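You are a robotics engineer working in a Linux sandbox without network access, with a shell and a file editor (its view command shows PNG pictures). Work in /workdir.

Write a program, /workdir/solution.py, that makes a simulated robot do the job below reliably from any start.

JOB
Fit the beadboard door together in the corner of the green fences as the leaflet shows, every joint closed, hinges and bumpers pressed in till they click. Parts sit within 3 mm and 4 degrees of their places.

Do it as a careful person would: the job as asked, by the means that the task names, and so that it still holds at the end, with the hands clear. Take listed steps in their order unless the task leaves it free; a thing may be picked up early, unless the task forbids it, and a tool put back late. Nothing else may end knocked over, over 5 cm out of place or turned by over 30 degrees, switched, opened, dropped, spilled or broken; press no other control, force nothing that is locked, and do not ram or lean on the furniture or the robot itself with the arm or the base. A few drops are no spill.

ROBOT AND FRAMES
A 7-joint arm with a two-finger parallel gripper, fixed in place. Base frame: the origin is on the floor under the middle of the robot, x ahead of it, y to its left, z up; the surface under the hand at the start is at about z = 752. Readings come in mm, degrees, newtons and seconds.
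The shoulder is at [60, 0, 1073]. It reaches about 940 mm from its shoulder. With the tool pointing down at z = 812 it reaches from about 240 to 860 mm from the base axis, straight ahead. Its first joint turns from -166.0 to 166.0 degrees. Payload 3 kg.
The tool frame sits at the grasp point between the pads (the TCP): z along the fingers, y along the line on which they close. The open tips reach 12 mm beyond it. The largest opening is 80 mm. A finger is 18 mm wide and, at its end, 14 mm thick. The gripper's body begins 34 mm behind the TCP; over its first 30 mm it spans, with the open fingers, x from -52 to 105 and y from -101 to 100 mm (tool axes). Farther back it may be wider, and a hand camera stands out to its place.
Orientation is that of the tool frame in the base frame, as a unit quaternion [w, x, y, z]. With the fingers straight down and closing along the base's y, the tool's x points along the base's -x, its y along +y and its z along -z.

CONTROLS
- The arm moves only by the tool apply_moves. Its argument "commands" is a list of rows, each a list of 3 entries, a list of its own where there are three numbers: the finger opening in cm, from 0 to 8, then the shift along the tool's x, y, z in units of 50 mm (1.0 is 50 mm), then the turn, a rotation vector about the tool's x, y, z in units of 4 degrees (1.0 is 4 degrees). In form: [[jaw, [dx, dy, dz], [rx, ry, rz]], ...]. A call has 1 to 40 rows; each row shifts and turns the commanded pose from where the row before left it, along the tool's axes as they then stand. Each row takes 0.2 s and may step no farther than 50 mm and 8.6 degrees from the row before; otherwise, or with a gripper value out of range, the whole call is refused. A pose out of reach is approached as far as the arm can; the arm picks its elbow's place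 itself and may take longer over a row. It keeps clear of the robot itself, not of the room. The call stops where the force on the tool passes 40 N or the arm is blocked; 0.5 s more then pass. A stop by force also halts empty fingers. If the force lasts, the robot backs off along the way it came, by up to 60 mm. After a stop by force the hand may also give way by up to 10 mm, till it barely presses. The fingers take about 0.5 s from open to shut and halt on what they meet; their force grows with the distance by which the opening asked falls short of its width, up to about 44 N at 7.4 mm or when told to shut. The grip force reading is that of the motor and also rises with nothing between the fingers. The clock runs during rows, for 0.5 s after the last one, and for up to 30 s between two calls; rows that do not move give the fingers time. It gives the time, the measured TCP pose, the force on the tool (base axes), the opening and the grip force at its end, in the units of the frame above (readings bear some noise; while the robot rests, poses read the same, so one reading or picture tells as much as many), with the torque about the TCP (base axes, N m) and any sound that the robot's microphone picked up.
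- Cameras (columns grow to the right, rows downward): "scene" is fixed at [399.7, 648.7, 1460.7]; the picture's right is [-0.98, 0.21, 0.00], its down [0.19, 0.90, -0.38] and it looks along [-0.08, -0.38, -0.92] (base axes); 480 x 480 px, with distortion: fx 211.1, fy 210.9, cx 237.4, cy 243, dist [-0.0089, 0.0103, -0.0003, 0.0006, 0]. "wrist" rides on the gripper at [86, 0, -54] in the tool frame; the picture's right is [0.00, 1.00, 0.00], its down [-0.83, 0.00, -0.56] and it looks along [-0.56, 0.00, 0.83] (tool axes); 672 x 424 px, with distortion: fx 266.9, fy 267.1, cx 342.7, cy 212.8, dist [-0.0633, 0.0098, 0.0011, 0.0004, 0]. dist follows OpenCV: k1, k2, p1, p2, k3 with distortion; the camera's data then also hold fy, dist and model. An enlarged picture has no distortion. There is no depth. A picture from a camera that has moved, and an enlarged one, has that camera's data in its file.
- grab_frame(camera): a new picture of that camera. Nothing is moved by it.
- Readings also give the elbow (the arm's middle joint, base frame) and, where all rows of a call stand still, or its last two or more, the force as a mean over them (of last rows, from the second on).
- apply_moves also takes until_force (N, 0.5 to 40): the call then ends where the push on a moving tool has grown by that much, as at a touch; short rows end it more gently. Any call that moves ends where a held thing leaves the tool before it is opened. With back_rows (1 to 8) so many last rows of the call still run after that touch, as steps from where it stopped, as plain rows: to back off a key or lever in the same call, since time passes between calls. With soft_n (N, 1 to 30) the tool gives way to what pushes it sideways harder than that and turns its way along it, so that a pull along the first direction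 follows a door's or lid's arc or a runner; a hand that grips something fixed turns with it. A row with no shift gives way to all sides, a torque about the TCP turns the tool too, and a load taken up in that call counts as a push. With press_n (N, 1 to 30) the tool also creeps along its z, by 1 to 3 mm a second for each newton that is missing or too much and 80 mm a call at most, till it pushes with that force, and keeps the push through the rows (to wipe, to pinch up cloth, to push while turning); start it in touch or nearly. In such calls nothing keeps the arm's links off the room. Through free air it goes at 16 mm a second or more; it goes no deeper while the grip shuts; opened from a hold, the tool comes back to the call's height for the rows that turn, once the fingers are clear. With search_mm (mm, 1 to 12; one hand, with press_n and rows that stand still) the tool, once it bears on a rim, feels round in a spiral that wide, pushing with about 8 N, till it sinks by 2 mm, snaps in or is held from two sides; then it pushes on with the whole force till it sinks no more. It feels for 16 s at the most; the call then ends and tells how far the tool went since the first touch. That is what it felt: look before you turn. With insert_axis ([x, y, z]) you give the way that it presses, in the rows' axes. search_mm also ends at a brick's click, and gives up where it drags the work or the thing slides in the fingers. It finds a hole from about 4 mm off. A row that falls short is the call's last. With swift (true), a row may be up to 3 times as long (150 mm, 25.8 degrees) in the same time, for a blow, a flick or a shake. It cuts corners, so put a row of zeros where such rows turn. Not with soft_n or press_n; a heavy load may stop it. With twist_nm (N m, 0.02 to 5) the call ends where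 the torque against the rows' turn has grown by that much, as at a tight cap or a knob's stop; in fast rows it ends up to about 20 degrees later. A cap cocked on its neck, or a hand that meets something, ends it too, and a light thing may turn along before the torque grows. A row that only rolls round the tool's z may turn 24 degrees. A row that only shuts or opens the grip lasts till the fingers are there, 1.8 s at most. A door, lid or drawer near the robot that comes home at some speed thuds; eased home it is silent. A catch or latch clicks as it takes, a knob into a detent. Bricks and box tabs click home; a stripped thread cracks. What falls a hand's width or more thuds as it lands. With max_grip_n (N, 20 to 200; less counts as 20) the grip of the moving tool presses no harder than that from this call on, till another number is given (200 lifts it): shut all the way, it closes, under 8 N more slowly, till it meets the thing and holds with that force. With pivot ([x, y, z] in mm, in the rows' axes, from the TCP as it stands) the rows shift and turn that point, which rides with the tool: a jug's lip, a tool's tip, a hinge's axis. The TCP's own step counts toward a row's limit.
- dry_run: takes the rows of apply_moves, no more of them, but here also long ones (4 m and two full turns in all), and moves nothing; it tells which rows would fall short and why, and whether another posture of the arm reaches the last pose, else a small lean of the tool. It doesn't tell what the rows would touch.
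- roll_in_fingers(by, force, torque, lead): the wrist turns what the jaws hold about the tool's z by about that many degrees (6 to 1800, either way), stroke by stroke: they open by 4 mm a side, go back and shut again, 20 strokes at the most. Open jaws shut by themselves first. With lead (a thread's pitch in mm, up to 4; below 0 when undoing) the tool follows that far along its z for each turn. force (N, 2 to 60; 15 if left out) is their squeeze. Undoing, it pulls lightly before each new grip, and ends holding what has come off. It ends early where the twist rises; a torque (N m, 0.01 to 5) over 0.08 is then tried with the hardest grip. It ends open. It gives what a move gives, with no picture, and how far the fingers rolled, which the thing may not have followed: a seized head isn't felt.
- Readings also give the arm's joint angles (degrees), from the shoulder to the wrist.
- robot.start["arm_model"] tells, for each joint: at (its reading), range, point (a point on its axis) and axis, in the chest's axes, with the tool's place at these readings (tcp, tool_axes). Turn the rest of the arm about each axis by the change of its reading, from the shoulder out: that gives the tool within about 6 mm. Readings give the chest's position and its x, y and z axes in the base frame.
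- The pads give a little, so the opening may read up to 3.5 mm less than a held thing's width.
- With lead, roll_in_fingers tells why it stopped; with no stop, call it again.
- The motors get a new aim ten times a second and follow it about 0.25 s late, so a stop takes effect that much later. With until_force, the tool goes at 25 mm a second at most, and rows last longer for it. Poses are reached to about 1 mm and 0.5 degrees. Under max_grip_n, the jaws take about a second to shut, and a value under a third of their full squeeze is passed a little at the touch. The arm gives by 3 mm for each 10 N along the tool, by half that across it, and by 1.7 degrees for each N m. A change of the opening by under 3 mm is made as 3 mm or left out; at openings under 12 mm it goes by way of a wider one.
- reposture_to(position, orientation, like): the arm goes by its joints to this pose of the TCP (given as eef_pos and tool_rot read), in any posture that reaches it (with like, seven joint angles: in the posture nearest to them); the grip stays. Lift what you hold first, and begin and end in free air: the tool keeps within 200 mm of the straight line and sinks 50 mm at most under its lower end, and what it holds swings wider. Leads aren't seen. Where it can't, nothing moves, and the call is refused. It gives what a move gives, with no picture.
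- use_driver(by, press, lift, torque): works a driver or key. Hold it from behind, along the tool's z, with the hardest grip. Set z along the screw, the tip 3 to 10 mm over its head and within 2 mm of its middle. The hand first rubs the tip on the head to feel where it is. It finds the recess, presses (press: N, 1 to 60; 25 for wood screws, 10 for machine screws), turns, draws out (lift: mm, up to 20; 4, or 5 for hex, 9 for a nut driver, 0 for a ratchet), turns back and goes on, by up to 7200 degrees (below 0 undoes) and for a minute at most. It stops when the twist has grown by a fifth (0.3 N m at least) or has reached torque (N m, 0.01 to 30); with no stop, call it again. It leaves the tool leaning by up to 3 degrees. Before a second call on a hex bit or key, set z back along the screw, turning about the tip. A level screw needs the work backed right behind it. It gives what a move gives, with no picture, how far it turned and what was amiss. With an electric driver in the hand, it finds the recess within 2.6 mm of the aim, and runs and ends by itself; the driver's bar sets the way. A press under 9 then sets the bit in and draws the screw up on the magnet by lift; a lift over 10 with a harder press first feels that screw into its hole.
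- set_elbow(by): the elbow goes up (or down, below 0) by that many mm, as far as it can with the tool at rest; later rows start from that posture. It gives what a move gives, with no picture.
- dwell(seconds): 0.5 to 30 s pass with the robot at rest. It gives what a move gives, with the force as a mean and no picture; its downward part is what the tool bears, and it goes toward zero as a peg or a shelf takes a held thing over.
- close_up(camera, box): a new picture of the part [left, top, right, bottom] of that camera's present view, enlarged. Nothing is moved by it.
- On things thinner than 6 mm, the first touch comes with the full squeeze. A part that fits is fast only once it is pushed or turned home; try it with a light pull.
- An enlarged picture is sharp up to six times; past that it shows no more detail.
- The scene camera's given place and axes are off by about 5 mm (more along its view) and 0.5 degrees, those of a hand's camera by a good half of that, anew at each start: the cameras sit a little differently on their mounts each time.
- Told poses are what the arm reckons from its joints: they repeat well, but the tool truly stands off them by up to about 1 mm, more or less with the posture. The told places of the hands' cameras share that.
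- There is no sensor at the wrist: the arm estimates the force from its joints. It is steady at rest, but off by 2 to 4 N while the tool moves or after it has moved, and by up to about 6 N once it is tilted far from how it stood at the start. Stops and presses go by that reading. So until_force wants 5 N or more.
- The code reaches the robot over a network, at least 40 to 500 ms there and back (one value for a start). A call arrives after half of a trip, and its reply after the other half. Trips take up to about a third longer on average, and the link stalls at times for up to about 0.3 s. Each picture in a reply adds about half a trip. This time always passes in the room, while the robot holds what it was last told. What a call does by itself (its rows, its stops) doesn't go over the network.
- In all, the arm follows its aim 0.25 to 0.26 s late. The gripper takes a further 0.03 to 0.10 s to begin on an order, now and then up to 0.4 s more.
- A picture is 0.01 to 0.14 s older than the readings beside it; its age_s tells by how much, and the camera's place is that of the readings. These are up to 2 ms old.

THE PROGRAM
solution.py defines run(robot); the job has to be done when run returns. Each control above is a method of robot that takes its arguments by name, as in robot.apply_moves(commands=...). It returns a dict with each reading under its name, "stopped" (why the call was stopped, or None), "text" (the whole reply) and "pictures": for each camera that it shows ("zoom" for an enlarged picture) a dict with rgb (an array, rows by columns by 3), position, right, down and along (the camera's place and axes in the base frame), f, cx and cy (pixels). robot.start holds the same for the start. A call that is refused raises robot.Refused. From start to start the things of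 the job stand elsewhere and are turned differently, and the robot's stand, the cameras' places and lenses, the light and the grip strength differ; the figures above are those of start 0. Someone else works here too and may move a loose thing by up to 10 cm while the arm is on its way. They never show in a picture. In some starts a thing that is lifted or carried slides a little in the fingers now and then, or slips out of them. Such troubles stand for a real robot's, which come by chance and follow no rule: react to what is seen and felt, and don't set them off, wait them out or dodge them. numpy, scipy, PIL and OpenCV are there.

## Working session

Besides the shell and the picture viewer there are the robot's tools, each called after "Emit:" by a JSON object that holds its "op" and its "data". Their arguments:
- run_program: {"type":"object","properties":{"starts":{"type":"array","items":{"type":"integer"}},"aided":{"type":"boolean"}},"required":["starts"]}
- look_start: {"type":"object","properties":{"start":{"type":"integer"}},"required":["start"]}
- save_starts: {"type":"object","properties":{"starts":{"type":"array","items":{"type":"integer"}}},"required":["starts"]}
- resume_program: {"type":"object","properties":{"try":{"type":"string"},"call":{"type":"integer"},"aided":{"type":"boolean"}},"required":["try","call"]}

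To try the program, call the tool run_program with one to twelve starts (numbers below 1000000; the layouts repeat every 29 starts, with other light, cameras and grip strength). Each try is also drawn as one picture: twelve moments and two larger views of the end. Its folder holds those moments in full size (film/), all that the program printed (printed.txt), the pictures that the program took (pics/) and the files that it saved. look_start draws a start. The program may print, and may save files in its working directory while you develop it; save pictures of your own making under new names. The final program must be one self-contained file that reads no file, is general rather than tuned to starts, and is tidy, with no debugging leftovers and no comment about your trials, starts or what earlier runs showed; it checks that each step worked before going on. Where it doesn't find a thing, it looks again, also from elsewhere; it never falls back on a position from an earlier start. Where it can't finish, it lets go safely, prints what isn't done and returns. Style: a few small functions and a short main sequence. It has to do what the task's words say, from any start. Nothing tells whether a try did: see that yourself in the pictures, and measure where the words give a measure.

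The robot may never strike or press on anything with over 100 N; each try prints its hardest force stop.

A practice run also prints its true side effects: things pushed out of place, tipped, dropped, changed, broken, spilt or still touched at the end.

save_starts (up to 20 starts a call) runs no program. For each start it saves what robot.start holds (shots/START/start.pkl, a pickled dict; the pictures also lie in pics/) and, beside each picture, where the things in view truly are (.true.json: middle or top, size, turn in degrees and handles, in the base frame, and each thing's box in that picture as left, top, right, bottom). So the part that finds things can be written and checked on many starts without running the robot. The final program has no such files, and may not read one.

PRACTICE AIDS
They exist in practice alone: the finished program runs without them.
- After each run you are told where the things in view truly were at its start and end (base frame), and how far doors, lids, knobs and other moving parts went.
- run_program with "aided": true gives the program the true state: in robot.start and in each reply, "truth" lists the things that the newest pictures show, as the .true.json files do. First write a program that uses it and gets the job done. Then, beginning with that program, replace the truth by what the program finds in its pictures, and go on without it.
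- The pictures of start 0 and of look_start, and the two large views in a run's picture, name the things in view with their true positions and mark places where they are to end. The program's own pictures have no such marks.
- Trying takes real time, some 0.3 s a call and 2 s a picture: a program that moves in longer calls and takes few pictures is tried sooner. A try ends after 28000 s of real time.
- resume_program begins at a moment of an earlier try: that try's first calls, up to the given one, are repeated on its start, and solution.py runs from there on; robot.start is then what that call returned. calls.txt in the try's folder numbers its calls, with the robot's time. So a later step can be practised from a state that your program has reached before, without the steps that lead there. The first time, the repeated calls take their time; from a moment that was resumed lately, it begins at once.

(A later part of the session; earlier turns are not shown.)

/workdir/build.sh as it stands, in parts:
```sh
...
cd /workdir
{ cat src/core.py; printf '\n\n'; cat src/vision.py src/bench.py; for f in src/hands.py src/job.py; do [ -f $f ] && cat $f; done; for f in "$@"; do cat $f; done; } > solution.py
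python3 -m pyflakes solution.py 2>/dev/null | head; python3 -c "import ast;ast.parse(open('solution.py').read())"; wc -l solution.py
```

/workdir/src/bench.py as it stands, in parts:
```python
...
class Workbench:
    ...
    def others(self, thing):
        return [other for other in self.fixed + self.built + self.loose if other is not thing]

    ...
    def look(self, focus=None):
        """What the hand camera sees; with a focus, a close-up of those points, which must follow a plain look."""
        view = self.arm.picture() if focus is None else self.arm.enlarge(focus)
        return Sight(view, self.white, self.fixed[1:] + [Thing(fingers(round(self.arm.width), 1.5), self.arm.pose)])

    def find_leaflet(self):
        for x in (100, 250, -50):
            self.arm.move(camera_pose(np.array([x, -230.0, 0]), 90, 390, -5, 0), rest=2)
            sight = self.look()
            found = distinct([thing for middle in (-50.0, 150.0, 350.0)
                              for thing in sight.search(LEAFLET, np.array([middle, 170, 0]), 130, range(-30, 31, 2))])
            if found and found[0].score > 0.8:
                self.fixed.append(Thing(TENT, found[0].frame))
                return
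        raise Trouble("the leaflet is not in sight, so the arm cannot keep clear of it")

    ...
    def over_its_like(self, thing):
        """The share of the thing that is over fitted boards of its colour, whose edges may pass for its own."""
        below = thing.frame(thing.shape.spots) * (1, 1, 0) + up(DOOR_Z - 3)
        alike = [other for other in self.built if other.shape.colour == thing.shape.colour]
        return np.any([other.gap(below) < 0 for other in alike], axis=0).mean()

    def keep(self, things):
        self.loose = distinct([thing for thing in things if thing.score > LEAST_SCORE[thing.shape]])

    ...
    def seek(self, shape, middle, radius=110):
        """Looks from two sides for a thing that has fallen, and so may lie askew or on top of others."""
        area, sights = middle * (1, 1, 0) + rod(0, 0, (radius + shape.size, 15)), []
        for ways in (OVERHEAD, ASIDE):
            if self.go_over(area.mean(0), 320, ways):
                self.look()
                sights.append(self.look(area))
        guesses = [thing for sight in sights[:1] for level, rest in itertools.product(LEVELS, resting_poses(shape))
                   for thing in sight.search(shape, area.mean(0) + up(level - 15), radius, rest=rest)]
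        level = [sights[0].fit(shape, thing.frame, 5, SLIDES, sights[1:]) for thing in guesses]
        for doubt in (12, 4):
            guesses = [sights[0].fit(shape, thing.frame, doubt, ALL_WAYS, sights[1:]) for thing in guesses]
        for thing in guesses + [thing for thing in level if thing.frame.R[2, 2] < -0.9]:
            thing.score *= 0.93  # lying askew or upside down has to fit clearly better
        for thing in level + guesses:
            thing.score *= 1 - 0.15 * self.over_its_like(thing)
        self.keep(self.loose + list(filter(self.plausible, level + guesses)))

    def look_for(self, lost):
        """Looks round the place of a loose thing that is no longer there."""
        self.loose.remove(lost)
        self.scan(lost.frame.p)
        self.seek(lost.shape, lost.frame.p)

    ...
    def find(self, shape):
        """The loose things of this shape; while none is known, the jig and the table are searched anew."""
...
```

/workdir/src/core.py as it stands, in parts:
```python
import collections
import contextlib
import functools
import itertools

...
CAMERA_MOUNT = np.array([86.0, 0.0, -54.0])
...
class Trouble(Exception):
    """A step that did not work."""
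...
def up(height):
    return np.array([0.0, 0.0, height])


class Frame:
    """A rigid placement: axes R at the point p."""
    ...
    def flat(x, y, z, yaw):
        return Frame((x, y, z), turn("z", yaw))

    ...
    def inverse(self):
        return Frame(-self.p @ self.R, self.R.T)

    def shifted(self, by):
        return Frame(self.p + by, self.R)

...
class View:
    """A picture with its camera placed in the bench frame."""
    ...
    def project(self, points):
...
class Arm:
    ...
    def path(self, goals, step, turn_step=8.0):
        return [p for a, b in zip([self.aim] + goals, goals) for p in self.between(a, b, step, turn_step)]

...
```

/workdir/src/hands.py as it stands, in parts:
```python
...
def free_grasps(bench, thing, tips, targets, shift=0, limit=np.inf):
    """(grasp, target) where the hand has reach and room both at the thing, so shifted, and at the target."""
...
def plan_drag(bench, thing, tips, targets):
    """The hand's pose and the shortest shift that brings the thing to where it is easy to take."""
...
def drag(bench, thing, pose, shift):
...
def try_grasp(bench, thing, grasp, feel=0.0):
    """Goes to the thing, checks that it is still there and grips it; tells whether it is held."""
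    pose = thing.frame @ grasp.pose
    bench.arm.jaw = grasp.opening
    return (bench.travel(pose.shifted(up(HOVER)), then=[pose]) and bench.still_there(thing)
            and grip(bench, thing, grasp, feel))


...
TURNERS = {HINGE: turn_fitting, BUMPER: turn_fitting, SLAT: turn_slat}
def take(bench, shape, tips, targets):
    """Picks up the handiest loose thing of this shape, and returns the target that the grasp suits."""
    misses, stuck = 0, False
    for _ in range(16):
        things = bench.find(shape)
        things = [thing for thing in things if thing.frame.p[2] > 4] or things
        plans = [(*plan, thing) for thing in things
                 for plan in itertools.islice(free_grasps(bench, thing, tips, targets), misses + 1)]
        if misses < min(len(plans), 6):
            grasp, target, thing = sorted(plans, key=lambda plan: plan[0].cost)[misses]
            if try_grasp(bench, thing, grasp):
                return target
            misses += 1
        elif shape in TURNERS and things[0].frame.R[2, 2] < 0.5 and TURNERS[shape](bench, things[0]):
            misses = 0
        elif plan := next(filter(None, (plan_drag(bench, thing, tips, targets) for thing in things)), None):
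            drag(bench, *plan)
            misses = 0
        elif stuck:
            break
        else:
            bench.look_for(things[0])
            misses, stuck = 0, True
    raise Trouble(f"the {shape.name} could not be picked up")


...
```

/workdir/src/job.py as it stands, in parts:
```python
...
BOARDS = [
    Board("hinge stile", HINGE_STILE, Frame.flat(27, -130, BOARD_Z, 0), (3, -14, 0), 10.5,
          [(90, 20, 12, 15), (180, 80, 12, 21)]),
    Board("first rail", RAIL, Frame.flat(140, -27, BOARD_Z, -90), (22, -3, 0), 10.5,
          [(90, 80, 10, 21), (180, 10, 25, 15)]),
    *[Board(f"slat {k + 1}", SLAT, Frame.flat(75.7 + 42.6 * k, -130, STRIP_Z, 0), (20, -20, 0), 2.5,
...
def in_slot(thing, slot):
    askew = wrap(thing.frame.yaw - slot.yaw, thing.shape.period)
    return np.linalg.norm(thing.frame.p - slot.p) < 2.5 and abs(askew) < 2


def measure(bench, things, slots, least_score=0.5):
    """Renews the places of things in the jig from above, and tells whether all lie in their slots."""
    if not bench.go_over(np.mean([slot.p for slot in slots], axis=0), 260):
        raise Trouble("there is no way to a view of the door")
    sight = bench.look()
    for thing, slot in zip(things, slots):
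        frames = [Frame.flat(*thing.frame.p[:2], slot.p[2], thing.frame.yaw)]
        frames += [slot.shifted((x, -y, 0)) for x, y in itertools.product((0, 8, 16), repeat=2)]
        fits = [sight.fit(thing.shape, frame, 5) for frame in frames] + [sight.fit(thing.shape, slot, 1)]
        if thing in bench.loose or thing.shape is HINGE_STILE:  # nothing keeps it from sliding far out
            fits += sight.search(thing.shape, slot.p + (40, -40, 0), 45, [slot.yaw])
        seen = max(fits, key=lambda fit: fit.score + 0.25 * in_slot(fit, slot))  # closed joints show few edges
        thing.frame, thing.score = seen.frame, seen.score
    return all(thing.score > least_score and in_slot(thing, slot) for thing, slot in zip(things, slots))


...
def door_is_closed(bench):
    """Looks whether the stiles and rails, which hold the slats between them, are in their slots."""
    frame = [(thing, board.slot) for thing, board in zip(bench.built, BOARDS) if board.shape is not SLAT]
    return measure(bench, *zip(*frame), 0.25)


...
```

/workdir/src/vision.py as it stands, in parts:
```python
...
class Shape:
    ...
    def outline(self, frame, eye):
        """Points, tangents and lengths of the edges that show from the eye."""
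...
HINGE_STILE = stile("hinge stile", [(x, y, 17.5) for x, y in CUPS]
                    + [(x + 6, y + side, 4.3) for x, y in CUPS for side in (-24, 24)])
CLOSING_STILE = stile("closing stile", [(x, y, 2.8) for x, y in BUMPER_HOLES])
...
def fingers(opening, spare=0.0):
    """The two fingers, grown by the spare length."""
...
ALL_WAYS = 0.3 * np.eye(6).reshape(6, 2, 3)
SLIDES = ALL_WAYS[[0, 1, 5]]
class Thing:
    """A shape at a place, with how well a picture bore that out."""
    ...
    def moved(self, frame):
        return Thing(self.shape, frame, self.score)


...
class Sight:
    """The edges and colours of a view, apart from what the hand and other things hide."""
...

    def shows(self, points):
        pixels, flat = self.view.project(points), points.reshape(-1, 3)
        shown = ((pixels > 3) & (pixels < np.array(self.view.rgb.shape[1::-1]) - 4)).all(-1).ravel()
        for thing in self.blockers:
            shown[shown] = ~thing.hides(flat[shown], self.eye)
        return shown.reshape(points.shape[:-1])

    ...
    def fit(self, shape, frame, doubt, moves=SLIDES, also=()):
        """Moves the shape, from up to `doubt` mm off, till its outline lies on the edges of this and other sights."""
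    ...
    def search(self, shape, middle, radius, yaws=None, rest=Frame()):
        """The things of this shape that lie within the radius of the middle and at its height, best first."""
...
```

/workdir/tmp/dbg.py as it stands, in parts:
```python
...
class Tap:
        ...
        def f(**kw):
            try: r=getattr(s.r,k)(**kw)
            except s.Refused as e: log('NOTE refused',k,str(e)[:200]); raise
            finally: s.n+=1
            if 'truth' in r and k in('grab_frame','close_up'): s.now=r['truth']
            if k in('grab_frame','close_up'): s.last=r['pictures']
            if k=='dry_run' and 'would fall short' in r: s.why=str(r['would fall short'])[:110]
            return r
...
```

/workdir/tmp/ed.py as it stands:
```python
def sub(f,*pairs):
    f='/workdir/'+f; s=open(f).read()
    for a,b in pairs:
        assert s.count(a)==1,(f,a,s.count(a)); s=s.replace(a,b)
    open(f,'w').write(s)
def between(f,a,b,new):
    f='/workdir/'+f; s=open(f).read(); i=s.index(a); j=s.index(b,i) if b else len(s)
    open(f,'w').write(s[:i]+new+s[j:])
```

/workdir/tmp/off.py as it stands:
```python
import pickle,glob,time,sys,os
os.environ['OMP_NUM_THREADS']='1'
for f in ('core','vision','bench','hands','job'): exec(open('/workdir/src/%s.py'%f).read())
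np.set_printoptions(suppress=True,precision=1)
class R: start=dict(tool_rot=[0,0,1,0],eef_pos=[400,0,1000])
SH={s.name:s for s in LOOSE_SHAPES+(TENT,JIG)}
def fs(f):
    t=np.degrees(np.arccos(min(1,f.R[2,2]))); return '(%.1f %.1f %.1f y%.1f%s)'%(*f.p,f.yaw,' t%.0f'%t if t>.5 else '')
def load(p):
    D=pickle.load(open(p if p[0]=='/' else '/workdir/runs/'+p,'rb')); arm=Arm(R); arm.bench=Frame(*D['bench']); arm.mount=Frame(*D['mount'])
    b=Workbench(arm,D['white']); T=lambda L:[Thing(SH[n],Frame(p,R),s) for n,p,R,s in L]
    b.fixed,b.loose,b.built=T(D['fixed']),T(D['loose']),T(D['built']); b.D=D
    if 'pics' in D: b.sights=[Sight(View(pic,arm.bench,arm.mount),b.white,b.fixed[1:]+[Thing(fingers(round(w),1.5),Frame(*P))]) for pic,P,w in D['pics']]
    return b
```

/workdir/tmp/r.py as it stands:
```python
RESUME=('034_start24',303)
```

View /workdir/runs/037_start40/film.png

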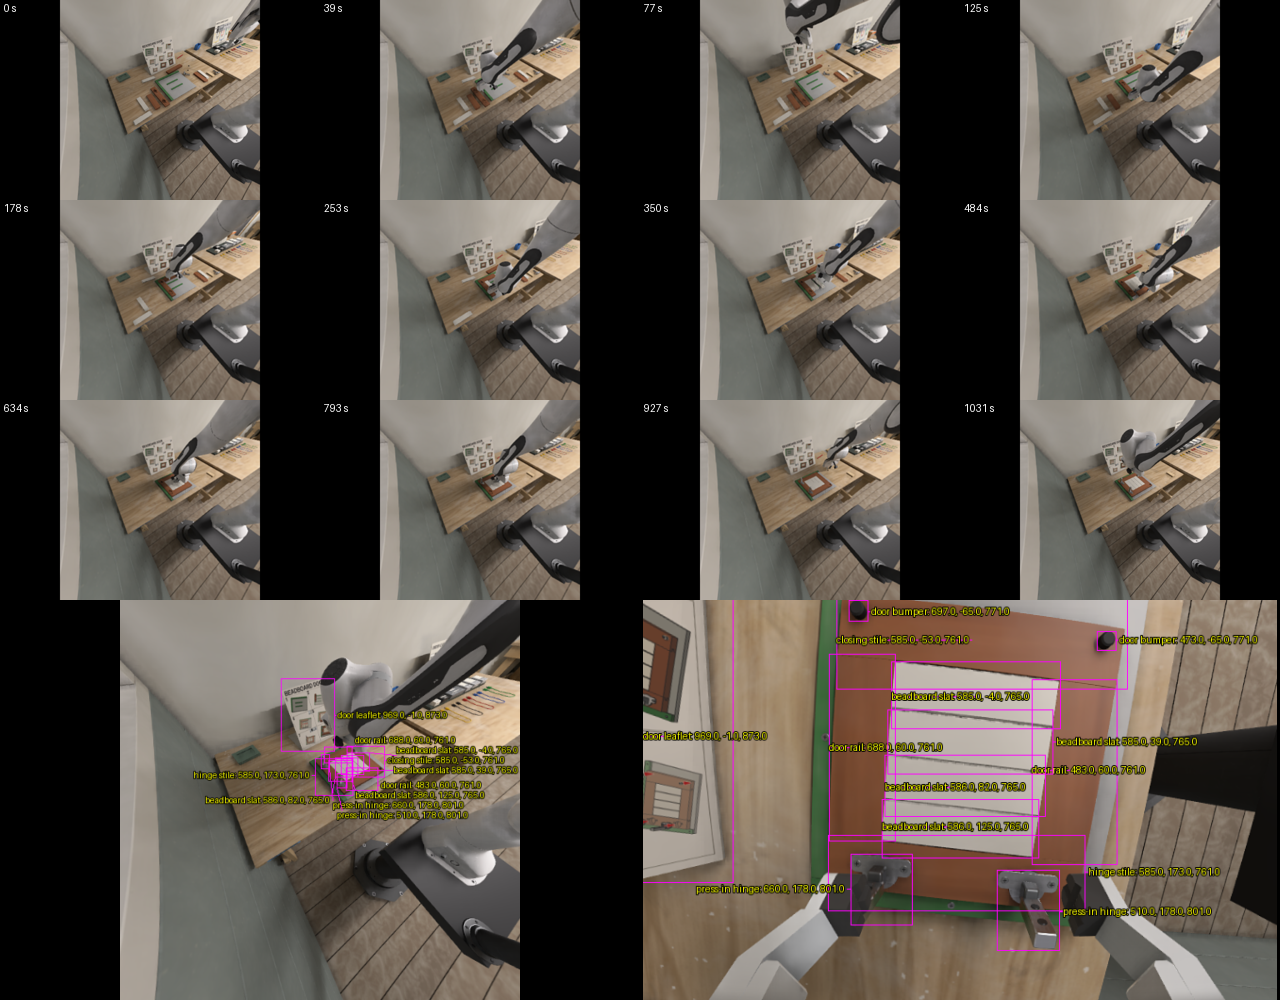

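```bash
cd /workdir; cat > tmp/t21.py <<'E'
exec(open('/workdir/tmp/off.py').read())
import json
CR=np.c_[[0,1,0],[-0.829,0,-0.559],[-0.559,0,0.829]]
def sight_at(b,p,w=80):
    pic=json.load(open(p[:-3]+'json')); pic['rgb']=cv2.imread(p)[:,:,::-1]
    v=View(pic,b.arm.bench,b.arm.mount); tool=b.arm.bench.inverse()@v.told@Frame(CAMERA_MOUNT,CR).inverse()
    return Sight(v,b.white,b.fixed[1:]+[Thing(fingers(round(w),1.5),tool)])
if __name__=='__main__':
    ims=[]
    for d,n in (('037_start30',565),('037_start43',538)):
        b=load('%s/state_%d.pkl'%(d,n))
        P=[p for p in sorted(glob.glob('/workdir/runs/%s/pics/*wrist.png'%d)) if int(p.split('/')[-1][:3])>n]
        print([p[-13:] for p in P])
        for p in sorted(glob.glob('/workdir/runs/%s/pics/*wrist.png'%d))[-2:-1]:
            s=sight_at(b,p,0); slot=BOARDS[-1].slot
            fits=[s.fit(CLOSING_STILE,slot.shifted((x,-y,0)),5) for x,y in itertools.product((0,8,16),repeat=2)]+[s.fit(CLOSING_STILE,slot,1)]
            print([('%.2f'%f.score,fs(f.frame)) for f in fits])
            im=cv2.resize(s.view.rgb.astype(np.uint8),None,fx=2,fy=2,interpolation=cv2.INTER_CUBIC); f=max(fits,key=lambda f:f.score)
            for u in s.view.project(CLOSING_STILE.outline(f.frame,s.eye)[0]): cv2.circle(im,(int(2*u[0]+1),int(2*u[1]+1)),1,(0,255,255),-1)
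            ims.append(im[:330,300:1100])
    cv2.imwrite('/workdir/tmp/m1.png',np.vstack(ims)[:,:,::-1])
E
python3 tmp/t21.py
```

```text
['572_wrist.png', '575_wrist.png', '578_wrist.png', '590_wrist.png', '593_wrist.png', '601_wrist.png', '623_wrist.png', '648_wrist.png']
[('0.76', '(257.7 -129.1 12.0 y178.2)'), ('0.56', '(257.4 -137.2 12.0 y178.1)'), ('0.55', '(257.1 -147.9 12.0 y178.1)'), ('0.61', '(259.2 -129.1 12.0 y-179.8)'), ('0.46', '(259.3 -137.1 12.0 y-179.8)'), ('0.43', '(259.3 -147.8 12.0 y-179.8)'), ('0.17', '(271.6 -129.2 12.0 y179.5)'), ('0.37', '(262.7 -137.5 12.0 y179.5)'), ('0.13', '(270.7 -147.8 12.0 y180.0)'), ('0.46', '(253.2 -129.1 12.0 y-179.5)')]
['548_wrist.png', '551_wrist.png', '554_wrist.png', '568_wrist.png', '571_wrist.png', '578_wrist.png', '597_wrist.png', '622_wrist.png']
[('0.79', '(257.7 -129.5 12.0 y178.2)'), ('0.60', '(257.3 -138.3 12.0 y178.2)'), ('0.63', '(256.7 -147.6 12.0 y178.3)'), ('0.73', '(259.5 -129.3 12.0 y-179.9)'), ('0.55', '(259.5 -138.3 12.0 y-179.9)'), ('0.54', '(259.5 -147.5 12.0 y-179.9)'), ('0.72', '(261.7 -129.4 12.0 y-179.9)'), ('0.46', '(261.7 -139.0 12.0 y-179.8)'), ('0.50', '(261.7 -147.5 12.0 y-179.7)'), ('0.49', '(254.0 -129.3 12.0 y-179.9)')]
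```

View /workdir/tmp/m1.png

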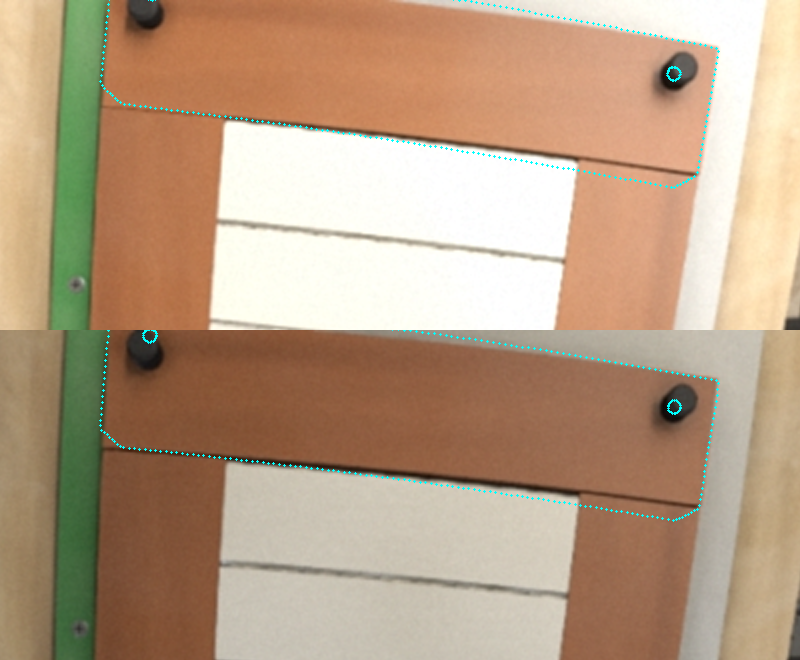

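```bash
cd /workdir; cat > tmp/t22.py <<'E'
__name__='x'; exec(open('/workdir/tmp/t21.py').read())
res=collections.defaultdict(list)
for d in sorted(glob.glob('/workdir/runs/037*')+glob.glob('/workdir/runs/03[45]_start27')):
    st=sorted(glob.glob(d+'/state_*.pkl'),key=lambda f:int(f.split('_')[-1][:-4]))[-1]; b=load(st)
    if '035' in d: continue
    built=b.built[:8]; seen=set()
    for p in sorted(glob.glob(d+'/pics/*wrist.png')):
        c=b.arm.bench.inverse()(json.load(open(p[:-3]+'json'))['position'])
        K=[k for k,bd in enumerate(BOARDS) if np.linalg.norm(c-bd.slot.p-up(260))<4]
        door=np.linalg.norm(c-(140,-130,272))<4
        if not K and not door: continue
        s=sight_at(b,p,0 if K else 10); base=list(s.blockers)
        for k in ([0,1,6,7] if door else K):
            n=8 if door or (k in seen and 7 in seen) else k
            seen.add(k); slot=BOARDS[k].slot; sh=BOARDS[k].shape; r=[]
            for block_ in (0,1):
                s.blockers=base+([o.moved(o.frame.shifted(up(-1.5))) for o in b.fixed[:1]+[t for i,t in enumerate(built[:n]) if i!=k]] if block_ else [])
                fits=[s.fit(sh,slot.shifted((x,-y,0)),5) for x,y in itertools.product((0,8,16),repeat=2)]+[s.fit(sh,slot,1)]
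                r+=[max([f.score for f in fits if in_slot(f,slot)]+[0]),max([f.score for f in fits if not in_slot(f,slot)]+[0])]
            res[(BOARDS[k].name,door)].append(r+[float(d[-2:])])
np.set_printoptions(precision=2,linewidth=200)
for k,v in res.items():
    v=np.array(v); m0,m1=v[:,0]-v[:,1],v[:,2]-v[:,3]
    print(k,len(v),'old in %.2f/%.2f margin'%(v[:,0].min(),np.median(v[:,0])),np.sort(m0)[:3],'%.2f'%np.median(m0),'| new in %.2f/%.2f margin'%(v[:,2].min(),np.median(v[:,2])),np.sort(m1)[:4],v[np.argsort(m1)[:2],4],'%.2f'%np.median(m1))
E
time python3 tmp/t22.py
```

```text
('hinge stile', np.False_) 35 old in 0.38/0.90 margin [-0.25  0.17  0.26] 0.39 | new in 0.38/0.90 margin [-0.25  0.17  0.26  0.26] [38. 27.] 0.39
('first rail', np.False_) 11 old in 0.77/0.82 margin [0.06 0.06 0.08] 0.09 | new in 0.84/0.89 margin [0.08 0.08 0.1  0.11] [40. 30.] 0.11
('slat 1', np.False_) 11 old in 0.82/0.87 margin [0.04 0.05 0.05] 0.07 | new in 0.92/0.98 margin [0.15 0.16 0.17 0.19] [40. 38.] 0.20
('slat 2', np.False_) 11 old in 0.83/0.86 margin [0.04 0.05 0.05] 0.07 | new in 0.92/0.97 margin [0.16 0.16 0.17 0.18] [38. 30.] 0.19
('slat 3', np.False_) 11 old in 0.81/0.86 margin [0.03 0.05 0.06] 0.06 | new in 0.91/0.97 margin [0.15 0.17 0.18 0.18] [40. 38.] 0.19
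('slat 4', np.False_) 11 old in 0.83/0.87 margin [0.05 0.07 0.07] 0.07 | new in 0.91/0.96 margin [0.16 0.17 0.18 0.18] [40. 42.] 0.18
('second rail', np.False_) 11 old in 0.82/0.88 margin [0.09 0.09 0.11] 0.11 | new in 0.89/0.96 margin [0.11 0.14 0.14 0.18] [27. 40.] 0.20
('closing stile', np.False_) 37 old in 0.00/0.86 margin [-0.73 -0.72 -0.72] 0.15 | new in 0.00/0.86 margin [-0.73 -0.72 -0.72  0.13] [27. 27.] 0.15
('hinge stile', np.True_) 68 old in 0.32/0.48 margin [-0.21 -0.21 -0.2 ] -0.06 | new in 0.44/0.65 margin [0.02 0.03 0.06 0.06] [27. 43.] 0.27
('first rail', np.True_) 68 old in 0.35/0.37 margin [-0.05 -0.02 -0.01] 0.02 | new in 0.54/0.58 margin [-0.  0.  0.  0.] [27. 31.] 0.04
('second rail', np.True_) 68 old in 0.34/0.38 margin [-0. -0. -0.] 0.06 | new in 0.55/0.64 margin [-0.01 -0.01 -0.01 -0.01] [43. 31.] 0.12
('closing stile', np.True_) 68 old in 0.46/0.53 margin [-0.3  -0.3  -0.29] -0.06 | new in 0.65/0.77 margin [0.01 0.05 0.07 0.1 ] [42. 43.] 0.21
real	2m16.048s
user	2m13.846s
sys	0m0.493s
```

```bash
cd /workdir; cat > tmp/e1.py <<'E'
import sys; sys.path.insert(0,'/workdir/tmp')
from ed import *
sub('src/core.py',("import contextlib\n","import contextlib\nimport copy\n"))
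sub('src/vision.py',("""    def shows(self, points):""",'''    def past(self, things):
        """This sight, less what these things hide."""
        sight = copy.copy(self)
        sight.blockers = self.blockers + [thing.moved(thing.frame.shifted(up(-1.5))) for thing in things]
        return sight

    def shows(self, points):'''))
sub('src/bench.py',("""        sight = self.look()
        sight.blockers += [other.moved(other.frame.shifted(up(-1.5))) for other in self.others(thing)]
""","""        sight = self.look().past(self.others(thing))
"""))
between('src/job.py',"    sight = bench.look()\n    for thing, slot","    return all(thing.score","""    overhead = bench.look()
    for thing, slot in zip(things, slots):
        sight = overhead.past(bench.others(thing))
        frames = [Frame.flat(*thing.frame.p[:2], slot.p[2], thing.frame.yaw)]
        frames += [slot.shifted((x, -y, 0)) for x, y in itertools.product((0, 8, 16), repeat=2)]
        fits = [sight.fit(thing.shape, frame, 5) for frame in frames] + [sight.fit(thing.shape, slot, 1)]
        if thing in bench.loose or thing.shape is HINGE_STILE:  # nothing keeps it from sliding far out
            fits += sight.search(thing.shape, slot.p + (40, -40, 0), 45, [slot.yaw])
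        seen = max(fits, key=lambda fit: fit.score + 0.1 * in_slot(fit, slot))  # closed joints show few edges
        thing.frame, thing.score = seen.frame, seen.score
""")
sub('src/job.py',("*zip(*frame), 0.25)","*zip(*frame), 0.3)"))
E
python3 tmp/e1.py; echo "DROPS=0.25" > tmp/r.py; ./build.sh tmp/dbg.py tmp/r.py; rm -rf runs/033* runs/035* runs/036*
```

```text
1606 solution.py
```

Emit:
{"op": "run_program", "data": {"starts": [58,61,62,63,65,66,70,74], "aided": true}}

```text
start 58: the program ran to its end; ended at 1196 s after 761 calls; force stops 0; side effects: none; picture: runs/038_start58/film.png
truly, at the start (base frame, mm): hinge stile middle [286.0, 387.0, 749.0], turned -45.0 degrees; closing stile middle [625.0, 96.0, 749.0], turned 138.0 degrees; door rail middle [195.0, 455.0, 749.0], turned -44.0 degrees; door rail middle [659.0, -7.0, 749.0], turned 131.0 degrees; beadboard slat middle [175.0, 625.0, 746.0], turned -148.0 degrees; beadboard slat middle [725.0, -64.0, 746.0], turned -40.0 degrees; beadboard slat middle [332.0, 691.0, 746.0], turned 140.0 degrees; beadboard slat middle [-7.0, 600.0, 746.0], turned -44.0 degrees; press-in hinge middle [826.0, -149.0, 758.0], turned -141.0 degrees; press-in hinge middle [837.0, 89.0, 758.0], turned -154.0 degrees; door bumper middle [897.0, 18.0, 746.0], turned 2.0 degrees; door bumper middle [795.0, -215.0, 746.0], turned 113.0 degrees; bumper holder middle [741.0, -147.0, 748.0], turned 45.0 degrees
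truly, at the end (base frame, mm): hinge stile middle [397.0, 360.0, 761.0], turned -45.0 degrees; closing stile middle [557.0, 200.0, 761.0], turned 135.0 degrees; door rail middle [550.0, 353.0, 761.0], turned -135.0 degrees; door rail middle [405.0, 207.0, 761.0], turned 45.0 degrees; beadboard slat middle [462.0, 295.0, 765.0], turned 135.0 degrees; beadboard slat middle [492.0, 265.0, 765.0], turned -45.0 degrees; beadboard slat middle [432.0, 326.0, 765.0], turned 135.0 degrees; beadboard slat middle [523.0, 235.0, 765.0], turned -45.0 degrees; press-in hinge middle [341.0, 310.0, 801.0], turned -45.0 degrees; press-in hinge middle [447.0, 416.0, 801.0], turned -45.0 degrees; door bumper middle [644.0, 271.0, 771.0], turned 60.0 degrees; door bumper middle [486.0, 112.0, 771.0], turned -60.0 degrees; door leaflet middle [690.0, 557.0, 873.0], turned -56.0 degrees
The door is fitted together.

start 61: the program ran to its end; ended at 1057 s after 644 calls; force stops 0; side effects: none; picture: runs/038_start61/film.png
truly, at the start (base frame, mm): hinge stile middle [266.0, 522.0, 749.0], turned -42.0 degrees; closing stile middle [578.0, 188.0, 749.0], turned 138.0 degrees; door rail middle [174.0, 561.0, 749.0], turned -38.0 degrees; door rail middle [611.0, 92.0, 749.0], turned 131.0 degrees; beadboard slat middle [127.0, 627.0, 746.0], turned -47.0 degrees; beadboard slat middle [809.0, -48.0, 746.0], turned 127.0 degrees; beadboard slat middle [300.0, 729.0, 746.0], turned -133.0 degrees; beadboard slat middle [69.0, 714.0, 746.0], turned 117.0 degrees; press-in hinge middle [784.0, 237.0, 758.0], turned 82.0 degrees; press-in hinge middle [778.0, 91.0, 758.0], turned 120.0 degrees; door bumper middle [672.0, 56.0, 746.0], turned -89.0 degrees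; door bumper middle [632.0, -18.0, 746.0], turned -135.0 degrees
truly, at the end (base frame, mm): hinge stile middle [362.0, 466.0, 761.0], turned -45.0 degrees; closing stile middle [521.0, 306.0, 761.0], turned 135.0 degrees; door rail middle [514.0, 459.0, 761.0], turned -135.0 degrees; door rail middle [369.0, 313.0, 761.0], turned 45.0 degrees; beadboard slat middle [396.0, 432.0, 765.0], turned 135.0 degrees; beadboard slat middle [487.0, 341.0, 765.0], turned -45.0 degrees; beadboard slat middle [456.0, 371.0, 765.0], turned 135.0 degrees; beadboard slat middle [426.0, 402.0, 765.0], turned -45.0 degrees; press-in hinge middle [412.0, 522.0, 801.0], turned -45.0 degrees; press-in hinge middle [306.0, 416.0, 801.0], turned -45.0 degrees; door bumper middle [451.0, 218.0, 771.0], turned -30.0 degrees; door bumper middle [609.0, 377.0, 771.0], turned -151.0 degrees; door leaflet middle [697.0, 569.0, 873.0], turned -48.0 degrees
The door is fitted together.

start 62: the program ran to its end; ended at 1335 s after 822 calls; force stops 0; side effects: none; picture: runs/038_start62/film.png
truly, at the start (base frame, mm): hinge stile middle [255.0, 433.0, 749.0], turned -44.0 degrees; closing stile middle [605.0, 126.0, 749.0], turned 135.0 degrees; door rail middle [183.0, 472.0, 749.0], turned -49.0 degrees; door rail middle [643.0, 16.0, 749.0], turned 137.0 degrees; beadboard slat middle [117.0, 554.0, 746.0], turned -63.0 degrees; beadboard slat middle [796.0, -60.0, 746.0], turned -135.0 degrees; beadboard slat middle [274.0, 687.0, 746.0], turned -174.0 degrees; beadboard slat middle [92.0, 733.0, 746.0], turned 156.0 degrees; press-in hinge middle [880.0, 183.0, 758.0], turned -66.0 degrees; press-in hinge middle [787.0, 123.0, 758.0], turned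 18.0 degrees; door bumper middle [766.0, -154.0, 746.0], turned 45.0 degrees; door bumper middle [631.0, -120.0, 746.0], turned 10.0 degrees; bumper holder middle [706.0, -111.0, 748.0], turned 45.0 degrees
truly, at the end (base frame, mm): hinge stile middle [362.0, 395.0, 761.0], turned -45.0 degrees; closing stile middle [521.0, 235.0, 761.0], turned 135.0 degrees; door rail middle [514.0, 388.0, 761.0], turned -135.0 degrees; door rail middle [369.0, 243.0, 761.0], turned 45.0 degrees; beadboard slat middle [396.0, 361.0, 765.0], turned 135.0 degrees; beadboard slat middle [426.0, 331.0, 765.0], turned 135.0 degrees; beadboard slat middle [457.0, 301.0, 765.0], turned 135.0 degrees; beadboard slat middle [487.0, 270.0, 765.0], turned 135.0 degrees; press-in hinge middle [412.0, 451.0, 801.0], turned -45.0 degrees; press-in hinge middle [306.0, 345.0, 801.0], turned -45.0 degrees; door bumper middle [451.0, 148.0, 771.0], turned -30.0 degrees; door bumper middle [609.0, 306.0, 771.0], turned -150.0 degrees; door leaflet middle [695.0, 459.0, 873.0], turned -54.0 degrees
The door is fitted together.

start 63: the program ran to its end; ended at 1152 s after 703 calls; force stops 0; side effects: none; picture: runs/038_start63/film.png
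truly, at the start (base frame, mm): hinge stile middle [211.0, 560.0, 749.0], turned -47.0 degrees; closing stile middle [592.0, 267.0, 749.0], turned 139.0 degrees; door rail middle [145.0, 617.0, 749.0], turned -45.0 degrees; door rail middle [596.0, 148.0, 749.0], turned 136.0 degrees; beadboard slat middle [83.0, 669.0, 746.0], turned -44.0 degrees; beadboard slat middle [644.0, 73.0, 746.0], turned -51.0 degrees; beadboard slat middle [289.0, 814.0, 746.0], turned 144.0 degrees; beadboard slat middle [-8.0, 735.0, 746.0], turned -38.0 degrees; press-in hinge middle [727.0, -63.0, 758.0], turned -161.0 degrees; press-in hinge middle [845.0, 184.0, 758.0], turned -29.0 degrees; door bumper middle [476.0, 128.0, 746.0], turned -68.0 degrees; door bumper middle [686.0, 258.0, 746.0], turned 133.0 degrees
truly, at the end (base frame, mm): hinge stile middle [327.0, 501.0, 761.0], turned -45.0 degrees; closing stile middle [486.0, 341.0, 761.0], turned 135.0 degrees; door rail middle [479.0, 494.0, 761.0], turned -135.0 degrees; door rail middle [334.0, 349.0, 761.0], turned 45.0 degrees; beadboard slat middle [452.0, 376.0, 765.0], turned -45.0 degrees; beadboard slat middle [391.0, 437.0, 765.0], turned 135.0 degrees; beadboard slat middle [421.0, 407.0, 765.0], turned 135.0 degrees; beadboard slat middle [361.0, 467.0, 765.0], turned 135.0 degrees; press-in hinge middle [376.0, 557.0, 801.0], turned -45.0 degrees; press-in hinge middle [270.0, 451.0, 801.0], turned -45.0 degrees; door bumper middle [574.0, 412.0, 771.0], turned -120.0 degrees; door bumper middle [415.0, 254.0, 771.0], turned -60.0 degrees; door leaflet middle [640.0, 717.0, 873.0], turned -57.0 degrees
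The door is fitted together.

start 65: the program ran to its end; ended at 1273 s after 861 calls; force stops 0; side effects: none; picture: runs/038_start65/film.png
truly, at the start (base frame, mm): hinge stile middle [220.0, 564.0, 749.0], turned -48.0 degrees; closing stile middle [501.0, 178.0, 749.0], turned 135.0 degrees; door rail middle [82.0, 553.0, 749.0], turned -47.0 degrees; door rail middle [612.0, 144.0, 749.0], turned 141.0 degrees; beadboard slat middle [40.0, 617.0, 746.0], turned -45.0 degrees; beadboard slat middle [654.0, 70.0, 746.0], turned -39.0 degrees; beadboard slat middle [344.0, 786.0, 746.0], turned -20.0 degrees; beadboard slat middle [25.0, 744.0, 746.0], turned -33.0 degrees; press-in hinge middle [681.0, -112.0, 758.0], turned 118.0 degrees; press-in hinge middle [665.0, 401.0, 758.0], turned 142.0 degrees; door bumper middle [783.0, 80.0, 746.0], turned 153.0 degrees; door bumper middle [796.0, 280.0, 746.0], turned -166.0 degrees
truly, at the end (base frame, mm): hinge stile middle [291.0, 466.0, 761.0], turned -45.0 degrees; closing stile middle [451.0, 306.0, 761.0], turned 135.0 degrees; door rail middle [444.0, 459.0, 761.0], turned -135.0 degrees; door rail middle [299.0, 313.0, 761.0], turned 45.0 degrees; beadboard slat middle [326.0, 432.0, 765.0], turned -45.0 degrees; beadboard slat middle [356.0, 402.0, 765.0], turned -45.0 degrees; beadboard slat middle [416.0, 341.0, 765.0], turned -45.0 degrees; beadboard slat middle [386.0, 371.0, 765.0], turned -45.0 degrees; press-in hinge middle [341.0, 522.0, 801.0], turned -45.0 degrees; press-in hinge middle [235.0, 416.0, 801.0], turned -45.0 degrees; door bumper middle [538.0, 377.0, 771.0], turned -29.0 degrees; door bumper middle [380.0, 218.0, 771.0], turned -30.0 degrees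; door leaflet middle [668.0, 653.0, 873.0], turned -46.0 degrees
The door is fitted together.

start 66: the program ran to its end; ended at 722 s after 447 calls; force stops 0; side effects: none; picture: runs/038_start66/film.png
truly, at the start (base frame, mm): hinge stile middle [308.0, 480.0, 749.0], turned -46.0 degrees; closing stile middle [668.0, 186.0, 749.0], turned -46.0 degrees; door rail middle [191.0, 516.0, 749.0], turned -58.0 degrees; door rail middle [683.0, 66.0, 749.0], turned 139.0 degrees; beadboard slat middle [468.0, 723.0, 746.0], turned 78.0 degrees; beadboard slat middle [728.0, 2.0, 746.0], turned -48.0 degrees; beadboard slat middle [236.0, 677.0, 746.0], turned 52.0 degrees; beadboard slat middle [64.0, 632.0, 746.0], turned -61.0 degrees; press-in hinge middle [880.0, -19.0, 758.0], turned -71.0 degrees; press-in hinge middle [888.0, 212.0, 758.0], turned 70.0 degrees; door bumper middle [562.0, 5.0, 746.0], turned -134.0 degrees; door bumper middle [753.0, -142.0, 746.0], turned 51.0 degrees
truly, at the end (base frame, mm): hinge stile middle [397.0, 430.0, 761.0], turned -45.0 degrees; closing stile middle [668.0, 186.0, 749.0], turned -46.0 degrees; door rail middle [550.0, 423.0, 761.0], turned -135.0 degrees; door rail middle [683.0, 66.0, 749.0], turned 139.0 degrees; beadboard slat middle [451.0, 192.0, 758.0], turned -135.0 degrees; beadboard slat middle [492.0, 336.0, 765.0], turned -45.0 degrees; beadboard slat middle [462.0, 366.0, 765.0], turned -45.0 degrees; beadboard slat middle [432.0, 396.0, 765.0], turned 135.0 degrees; press-in hinge middle [880.0, -19.0, 758.0], turned -71.0 degrees; press-in hinge middle [888.0, 212.0, 758.0], turned 70.0 degrees; bumper holder middle [741.0, -76.0, 748.0], turned 45.0 degrees
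Stopped: the slat could not be picked up. Not done: slat 4, second rail, closing stile, hinge 1, hinge 2, bumper 1, bumper 2, closing the joints.

start 70: the program ran to its end; ended at 1089 s after 717 calls; force stops 0; side effects: none; picture: runs/038_start70/film.png
truly, at the start (base frame, mm): hinge stile middle [208.0, 529.0, 749.0], turned -48.0 degrees; closing stile middle [529.0, 208.0, 749.0], turned 138.0 degrees; door rail middle [108.0, 620.0, 749.0], turned -46.0 degrees; door rail middle [766.0, 361.0, 749.0], turned 33.0 degrees; beadboard slat middle [14.0, 632.0, 746.0], turned 129.0 degrees; beadboard slat middle [811.0, 75.0, 746.0], turned -158.0 degrees; beadboard slat middle [366.0, 687.0, 746.0], turned 44.0 degrees; beadboard slat middle [62.0, 794.0, 746.0], turned 132.0 degrees; press-in hinge middle [592.0, 38.0, 758.0], turned -79.0 degrees; press-in hinge middle [682.0, 223.0, 758.0], turned -126.0 degrees; door bumper middle [679.0, 81.0, 746.0], turned 59.0 degrees; door bumper middle [659.0, 122.0, 746.0], turned 165.0 degrees; bumper holder middle [635.0, -41.0, 748.0], turned 45.0 degrees
truly, at the end (base frame, mm): hinge stile middle [291.0, 465.0, 761.0], turned -45.0 degrees; closing stile middle [451.0, 306.0, 761.0], turned 135.0 degrees; door rail middle [299.0, 313.0, 761.0], turned 45.0 degrees; door rail middle [444.0, 459.0, 761.0], turned -135.0 degrees; beadboard slat middle [386.0, 371.0, 765.0], turned -45.0 degrees; beadboard slat middle [356.0, 401.0, 765.0], turned 135.0 degrees; beadboard slat middle [326.0, 431.0, 765.0], turned -45.0 degrees; beadboard slat middle [417.0, 340.0, 765.0], turned -45.0 degrees; press-in hinge middle [235.0, 416.0, 801.0], turned -45.0 degrees; press-in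 hinge middle [341.0, 522.0, 801.0], turned -45.0 degrees; door bumper middle [380.0, 218.0, 771.0], turned 133.0 degrees; door bumper middle [538.0, 377.0, 771.0], turned -150.0 degrees; door leaflet middle [568.0, 737.0, 873.0], turned -50.0 degrees
The door is fitted together.

start 74: the program ran to its end; ended at 978 s after 655 calls; force stops 0; side effects: none; picture: runs/038_start74/film.png
truly, at the start (base frame, mm): hinge stile middle [231.0, 576.0, 749.0], turned -46.0 degrees; closing stile middle [636.0, 300.0, 749.0], turned -45.0 degrees; door rail middle [129.0, 585.0, 749.0], turned -46.0 degrees; door rail middle [584.0, 133.0, 749.0], turned 133.0 degrees; beadboard slat middle [62.0, 636.0, 746.0], turned -47.0 degrees; beadboard slat middle [632.0, 63.0, 746.0], turned -41.0 degrees; beadboard slat middle [281.0, 813.0, 746.0], turned -74.0 degrees; beadboard slat middle [114.0, 783.0, 746.0], turned 49.0 degrees; press-in hinge middle [830.0, 50.0, 758.0], turned 52.0 degrees; press-in hinge middle [716.0, 224.0, 758.0], turned 162.0 degrees; door bumper middle [863.0, 188.0, 746.0], turned -88.0 degrees; door bumper middle [825.0, 140.0, 746.0], turned 76.0 degrees; bumper holder middle [670.0, -5.0, 748.0], turned 45.0 degrees
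truly, at the end (base frame, mm): hinge stile middle [326.0, 501.0, 761.0], turned -45.0 degrees; closing stile middle [486.0, 342.0, 761.0], turned 135.0 degrees; door rail middle [479.0, 494.0, 761.0], turned -135.0 degrees; door rail middle [334.0, 349.0, 761.0], turned 45.0 degrees; beadboard slat middle [391.0, 437.0, 765.0], turned 135.0 degrees; beadboard slat middle [421.0, 407.0, 765.0], turned -45.0 degrees; beadboard slat middle [451.0, 377.0, 765.0], turned 135.0 degrees; beadboard slat middle [361.0, 467.0, 765.0], turned -45.0 degrees; press-in hinge middle [376.0, 557.0, 801.0], turned -45.0 degrees; press-in hinge middle [270.0, 451.0, 801.0], turned -45.0 degrees; door bumper middle [574.0, 412.0, 771.0], turned -120.0 degrees; door bumper middle [415.0, 254.0, 771.0], turned -60.0 degrees; door leaflet middle [602.0, 702.0, 873.0], turned -47.0 degrees
The door is fitted together.
```

```bash
cd /workdir; awk '/== slat 4/{f=1} f' runs/038_start66/log.txt | cut -c1-190 | head -44; grep -c FORCED runs/038*/log.txt | tr '\n' ' '; grep -h "measured False" runs/038*/log.txt | cut -c1-120
```

```text
== slat 4 n 353 t 565.2
  drag slat (-130.0 126.4 0.0 y122.7) [106. -20.   0.] [  8. -29.   0.]
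  there slat 0.83 (-130.0 126.4 0.0 y122.7) -> (-130.1 129.1 0.0 y122.6) T(-128.6 127.6 7.1 y123 t0)
  LOST slat (-126.1 114.7 0.0 y122.6)
  scan [-126.  115.    0.] ['slat 1.00 (-124.1 107.1 0.0 y122.9)']
  SEEK slat [-126.  115.    0.] ['1.00 (-124.1 107.1 0.0 y122.9) T(-122.9 107.8 7.1 y123 t0)'] cpu 2 n 372
  there slat 0.99 (-124.1 107.1 0.0 y122.9) -> (-125.5 107.0 0.0 y122.9) T(-122.9 107.8 7.1 y123 t0)
  grip cost 13 [-147.   10.    0.]
!!STOP FORCED drop 18/21 n 382 p [ 224. -109.   61.] a [90. 10. -0.] F [ 1.  2. -0.] w 0.0 J [ 51.  35. -19. 112.  13.  45. -21.]
  LOST slat (223.9 -149.2 44.9 y0.2)
  scan [ 224. -149.   45.] []
  SEEK slat [ 224. -149.   45.] ['0.87 (244.5 -149.2 26.7 y-175.4 t172) T(245.2 -149.2 19.1 y-176 t180)'] cpu 4 n 395
  NOTE turn over (244.5 -149.2 26.7 y-175.4 t172)
  NOTE no turn
  NOTE no drag slat (244.5 -149.2 26.7 y-175.4 t172)
  LOST slat (244.5 -149.2 26.7 y-175.4 t172)
  scan [ 244. -149.   27.] ['closing stile 0.99 (390.5 -111.4 0.0 y-1.3)']
  SEEK slat [ 244. -149.   27.] ['0.87 (244.7 -149.6 24.7 y-175.6 t180) T(245.2 -149.2 19.1 y-176 t180)'] cpu 3 n 408
  NOTE turn over (244.7 -149.6 24.7 y-175.6 t180)
  there slat 0.96 (244.7 -149.6 24.7 y-175.6 t180) -> (245.0 -149.1 24.7 y-175.7 t180) T(245.2 -149.2 19.1 y-176 t180)
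  grip cost 0 [94.  0. -0.]
  let go (169.9 -262.7 24.5 y-90.0 t180) w 42.1
  there slat 0.92 (170.0 -263.0 24.7 y-90.0 t180) -> (169.6 -262.5 24.7 y-90.7 t180) T(170.2 -262.2 19.1 y-91 t180)
  NOTE turn over (169.6 -262.5 24.7 y-90.7 t180)
  there slat 0.96 (169.6 -262.5 24.7 y-90.7 t180) -> (168.7 -262.2 24.7 y-90.9 t180) T(170.2 -262.2 19.1 y-91 t180)
  grip cost 0 [-0. 50.  0.]
!!STOP FORCED drop 11/20 n 433 p [ 232. -262.  181.] a [ -0. -13.   0.] F [-1.  2. -1.] w 0.0 J [ 57.  -6. -29. 151. -29.  34.  97.]
  LOST slat (201.8 -262.2 112.1 y-90.3 t117)
  scan [ 202. -262.  112.] []
  SEEK slat [ 202. -262.  112.] ['0.91 (232.9 -260.8 23.9 y-90.2 t175) T(234.5 -260.2 19.1 y-90 t180)'] cpu 3 n 446
  NOTE turn over (232.9 -260.8 23.9 y-90.2 t175)
  NOTE no turn
  NOTE no drag slat (232.9 -260.8 23.9 y-90.2 t175)
Trouble tion.py", line 1184, in bring
    thing = lay(bench, take(bench, shape, tips, targets))
                       ~~~~^^^^^^^^^^^^^^^^^^^^^^^^^^^^^
  File "solution.py", line 1139, in take
    raise Trouble(f"the {shape.name} could not be picked up")
<run_path>.Trouble: the slat could not be picked up

== gave up n 446 t 715.6
cpu 70.8 MB 318
runs/038_start58/log.txt:7 runs/038_start61/log.txt:3 runs/038_start62/log.txt:4 runs/038_start63/log.txt:4 runs/038_start65/log.txt:7 runs/038_start66/log.txt:5 runs/038_start70/log.txt:3 runs/038_start74/log.txt:5 
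```

```bash
cd /workdir; cat > tmp/e1.py <<'E'
import sys; sys.path.insert(0,'/workdir/tmp')
from ed import *
between('src/bench.py',"        level = [sights[0].fit(","    def look_for",'''        level = [sights[0].fit(shape, thing.frame, 5, SLIDES, sights[1:]) for thing in guesses]
        for doubt in (12, 4):
            guesses = [sights[0].fit(shape, thing.frame, doubt, ALL_WAYS, sights[1:]) for thing in guesses]
        for thing in level + guesses:  # the less likely ways to lie have to fit clearly better
            askew, upside_down = thing in guesses, thing.frame.R[2, 2] < -0.9
            thing.score *= (1 - 0.07 * askew) * (1 - 0.05 * upside_down) * (1 - 0.15 * self.over_its_like(thing))
        self.keep(self.loose + list(filter(self.plausible, level + guesses)))

''')
between('src/hands.py',"    misses, stuck = 0, False","    raise Trouble(f\"the {shape.name} could not be picked up\")",'''    misses = looks = 0
    for _ in range(20):
        things = bench.find(shape)
        things = [thing for thing in things if thing.frame.p[2] > 4] or things
        plans = [(*plan, thing) for thing in things
                 for plan in itertools.islice(free_grasps(bench, thing, tips, targets), misses + 1)]
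        if misses < min(len(plans), 6):
            grasp, target, thing = sorted(plans, key=lambda plan: plan[0].cost)[misses]
            if try_grasp(bench, thing, grasp):
                return target
            misses += 1
        elif shape in TURNERS and things[0].frame.R[2, 2] < 0.5 and TURNERS[shape](bench, things[0]):
            misses = looks = 0
        elif plan := next(filter(None, (plan_drag(bench, thing, tips, targets) for thing in things)), None):
            drag(bench, *plan)
            misses = looks = 0
        elif looks < 3:
            bench.look_for(things[0])
            misses, looks = 0, looks + 1
        else:
            break
''')
E
python3 tmp/e1.py; cat tmp/t16.py; awk 'length>120{print FILENAME": "FNR": "length}' src/*.py
```

```text
exec(open('/workdir/tmp/off.py').read())
for p in [q for a in sys.argv[2:] for q in sorted(glob.glob('/workdir/runs/%s/seek_*.pkl'%a))]:
    b=load(p); D=b.D
    if D['shape'] not in sys.argv[1].split(','): continue
    S=list(b.sights); b.go_over=lambda *a:True; L=iter([None,S[0],None,S[1]]); b.look=lambda *a: next(L)
    sh=SH[D['shape']]; b.loose=[t for t in b.loose if not(t.shape is sh and t.corners[:,2].min()>3)]
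    t=time.time(); b.seek(sh,D['middle'])
    def tr(t):
        c=[(b.arm.bench.inverse()(x['centre']),x['tilt']) for x in D['truth'] or [] if x['name'].endswith(sh.name.split()[-1])]
        if not c: return ''
        q,tl=min(c,key=lambda c:np.linalg.norm(c[0]-t.frame.p)); return 'T%s t%d'%(q.round(),tl)
    print(p[14:-4],['%.2f %s %s'%(t.score,fs(t.frame),tr(t)) for t in b.loose if t.shape is sh and np.abs(t.frame.p-D['middle'])[:2].max()<150])
src/job.py: 109: 122
src/vision.py: 100: 124
src/vision.py: 117: 128
src/vision.py: 170: 124
src/vision.py: 202: 121
src/vision.py: 324: 126
src/vision.py: 326: 121
```

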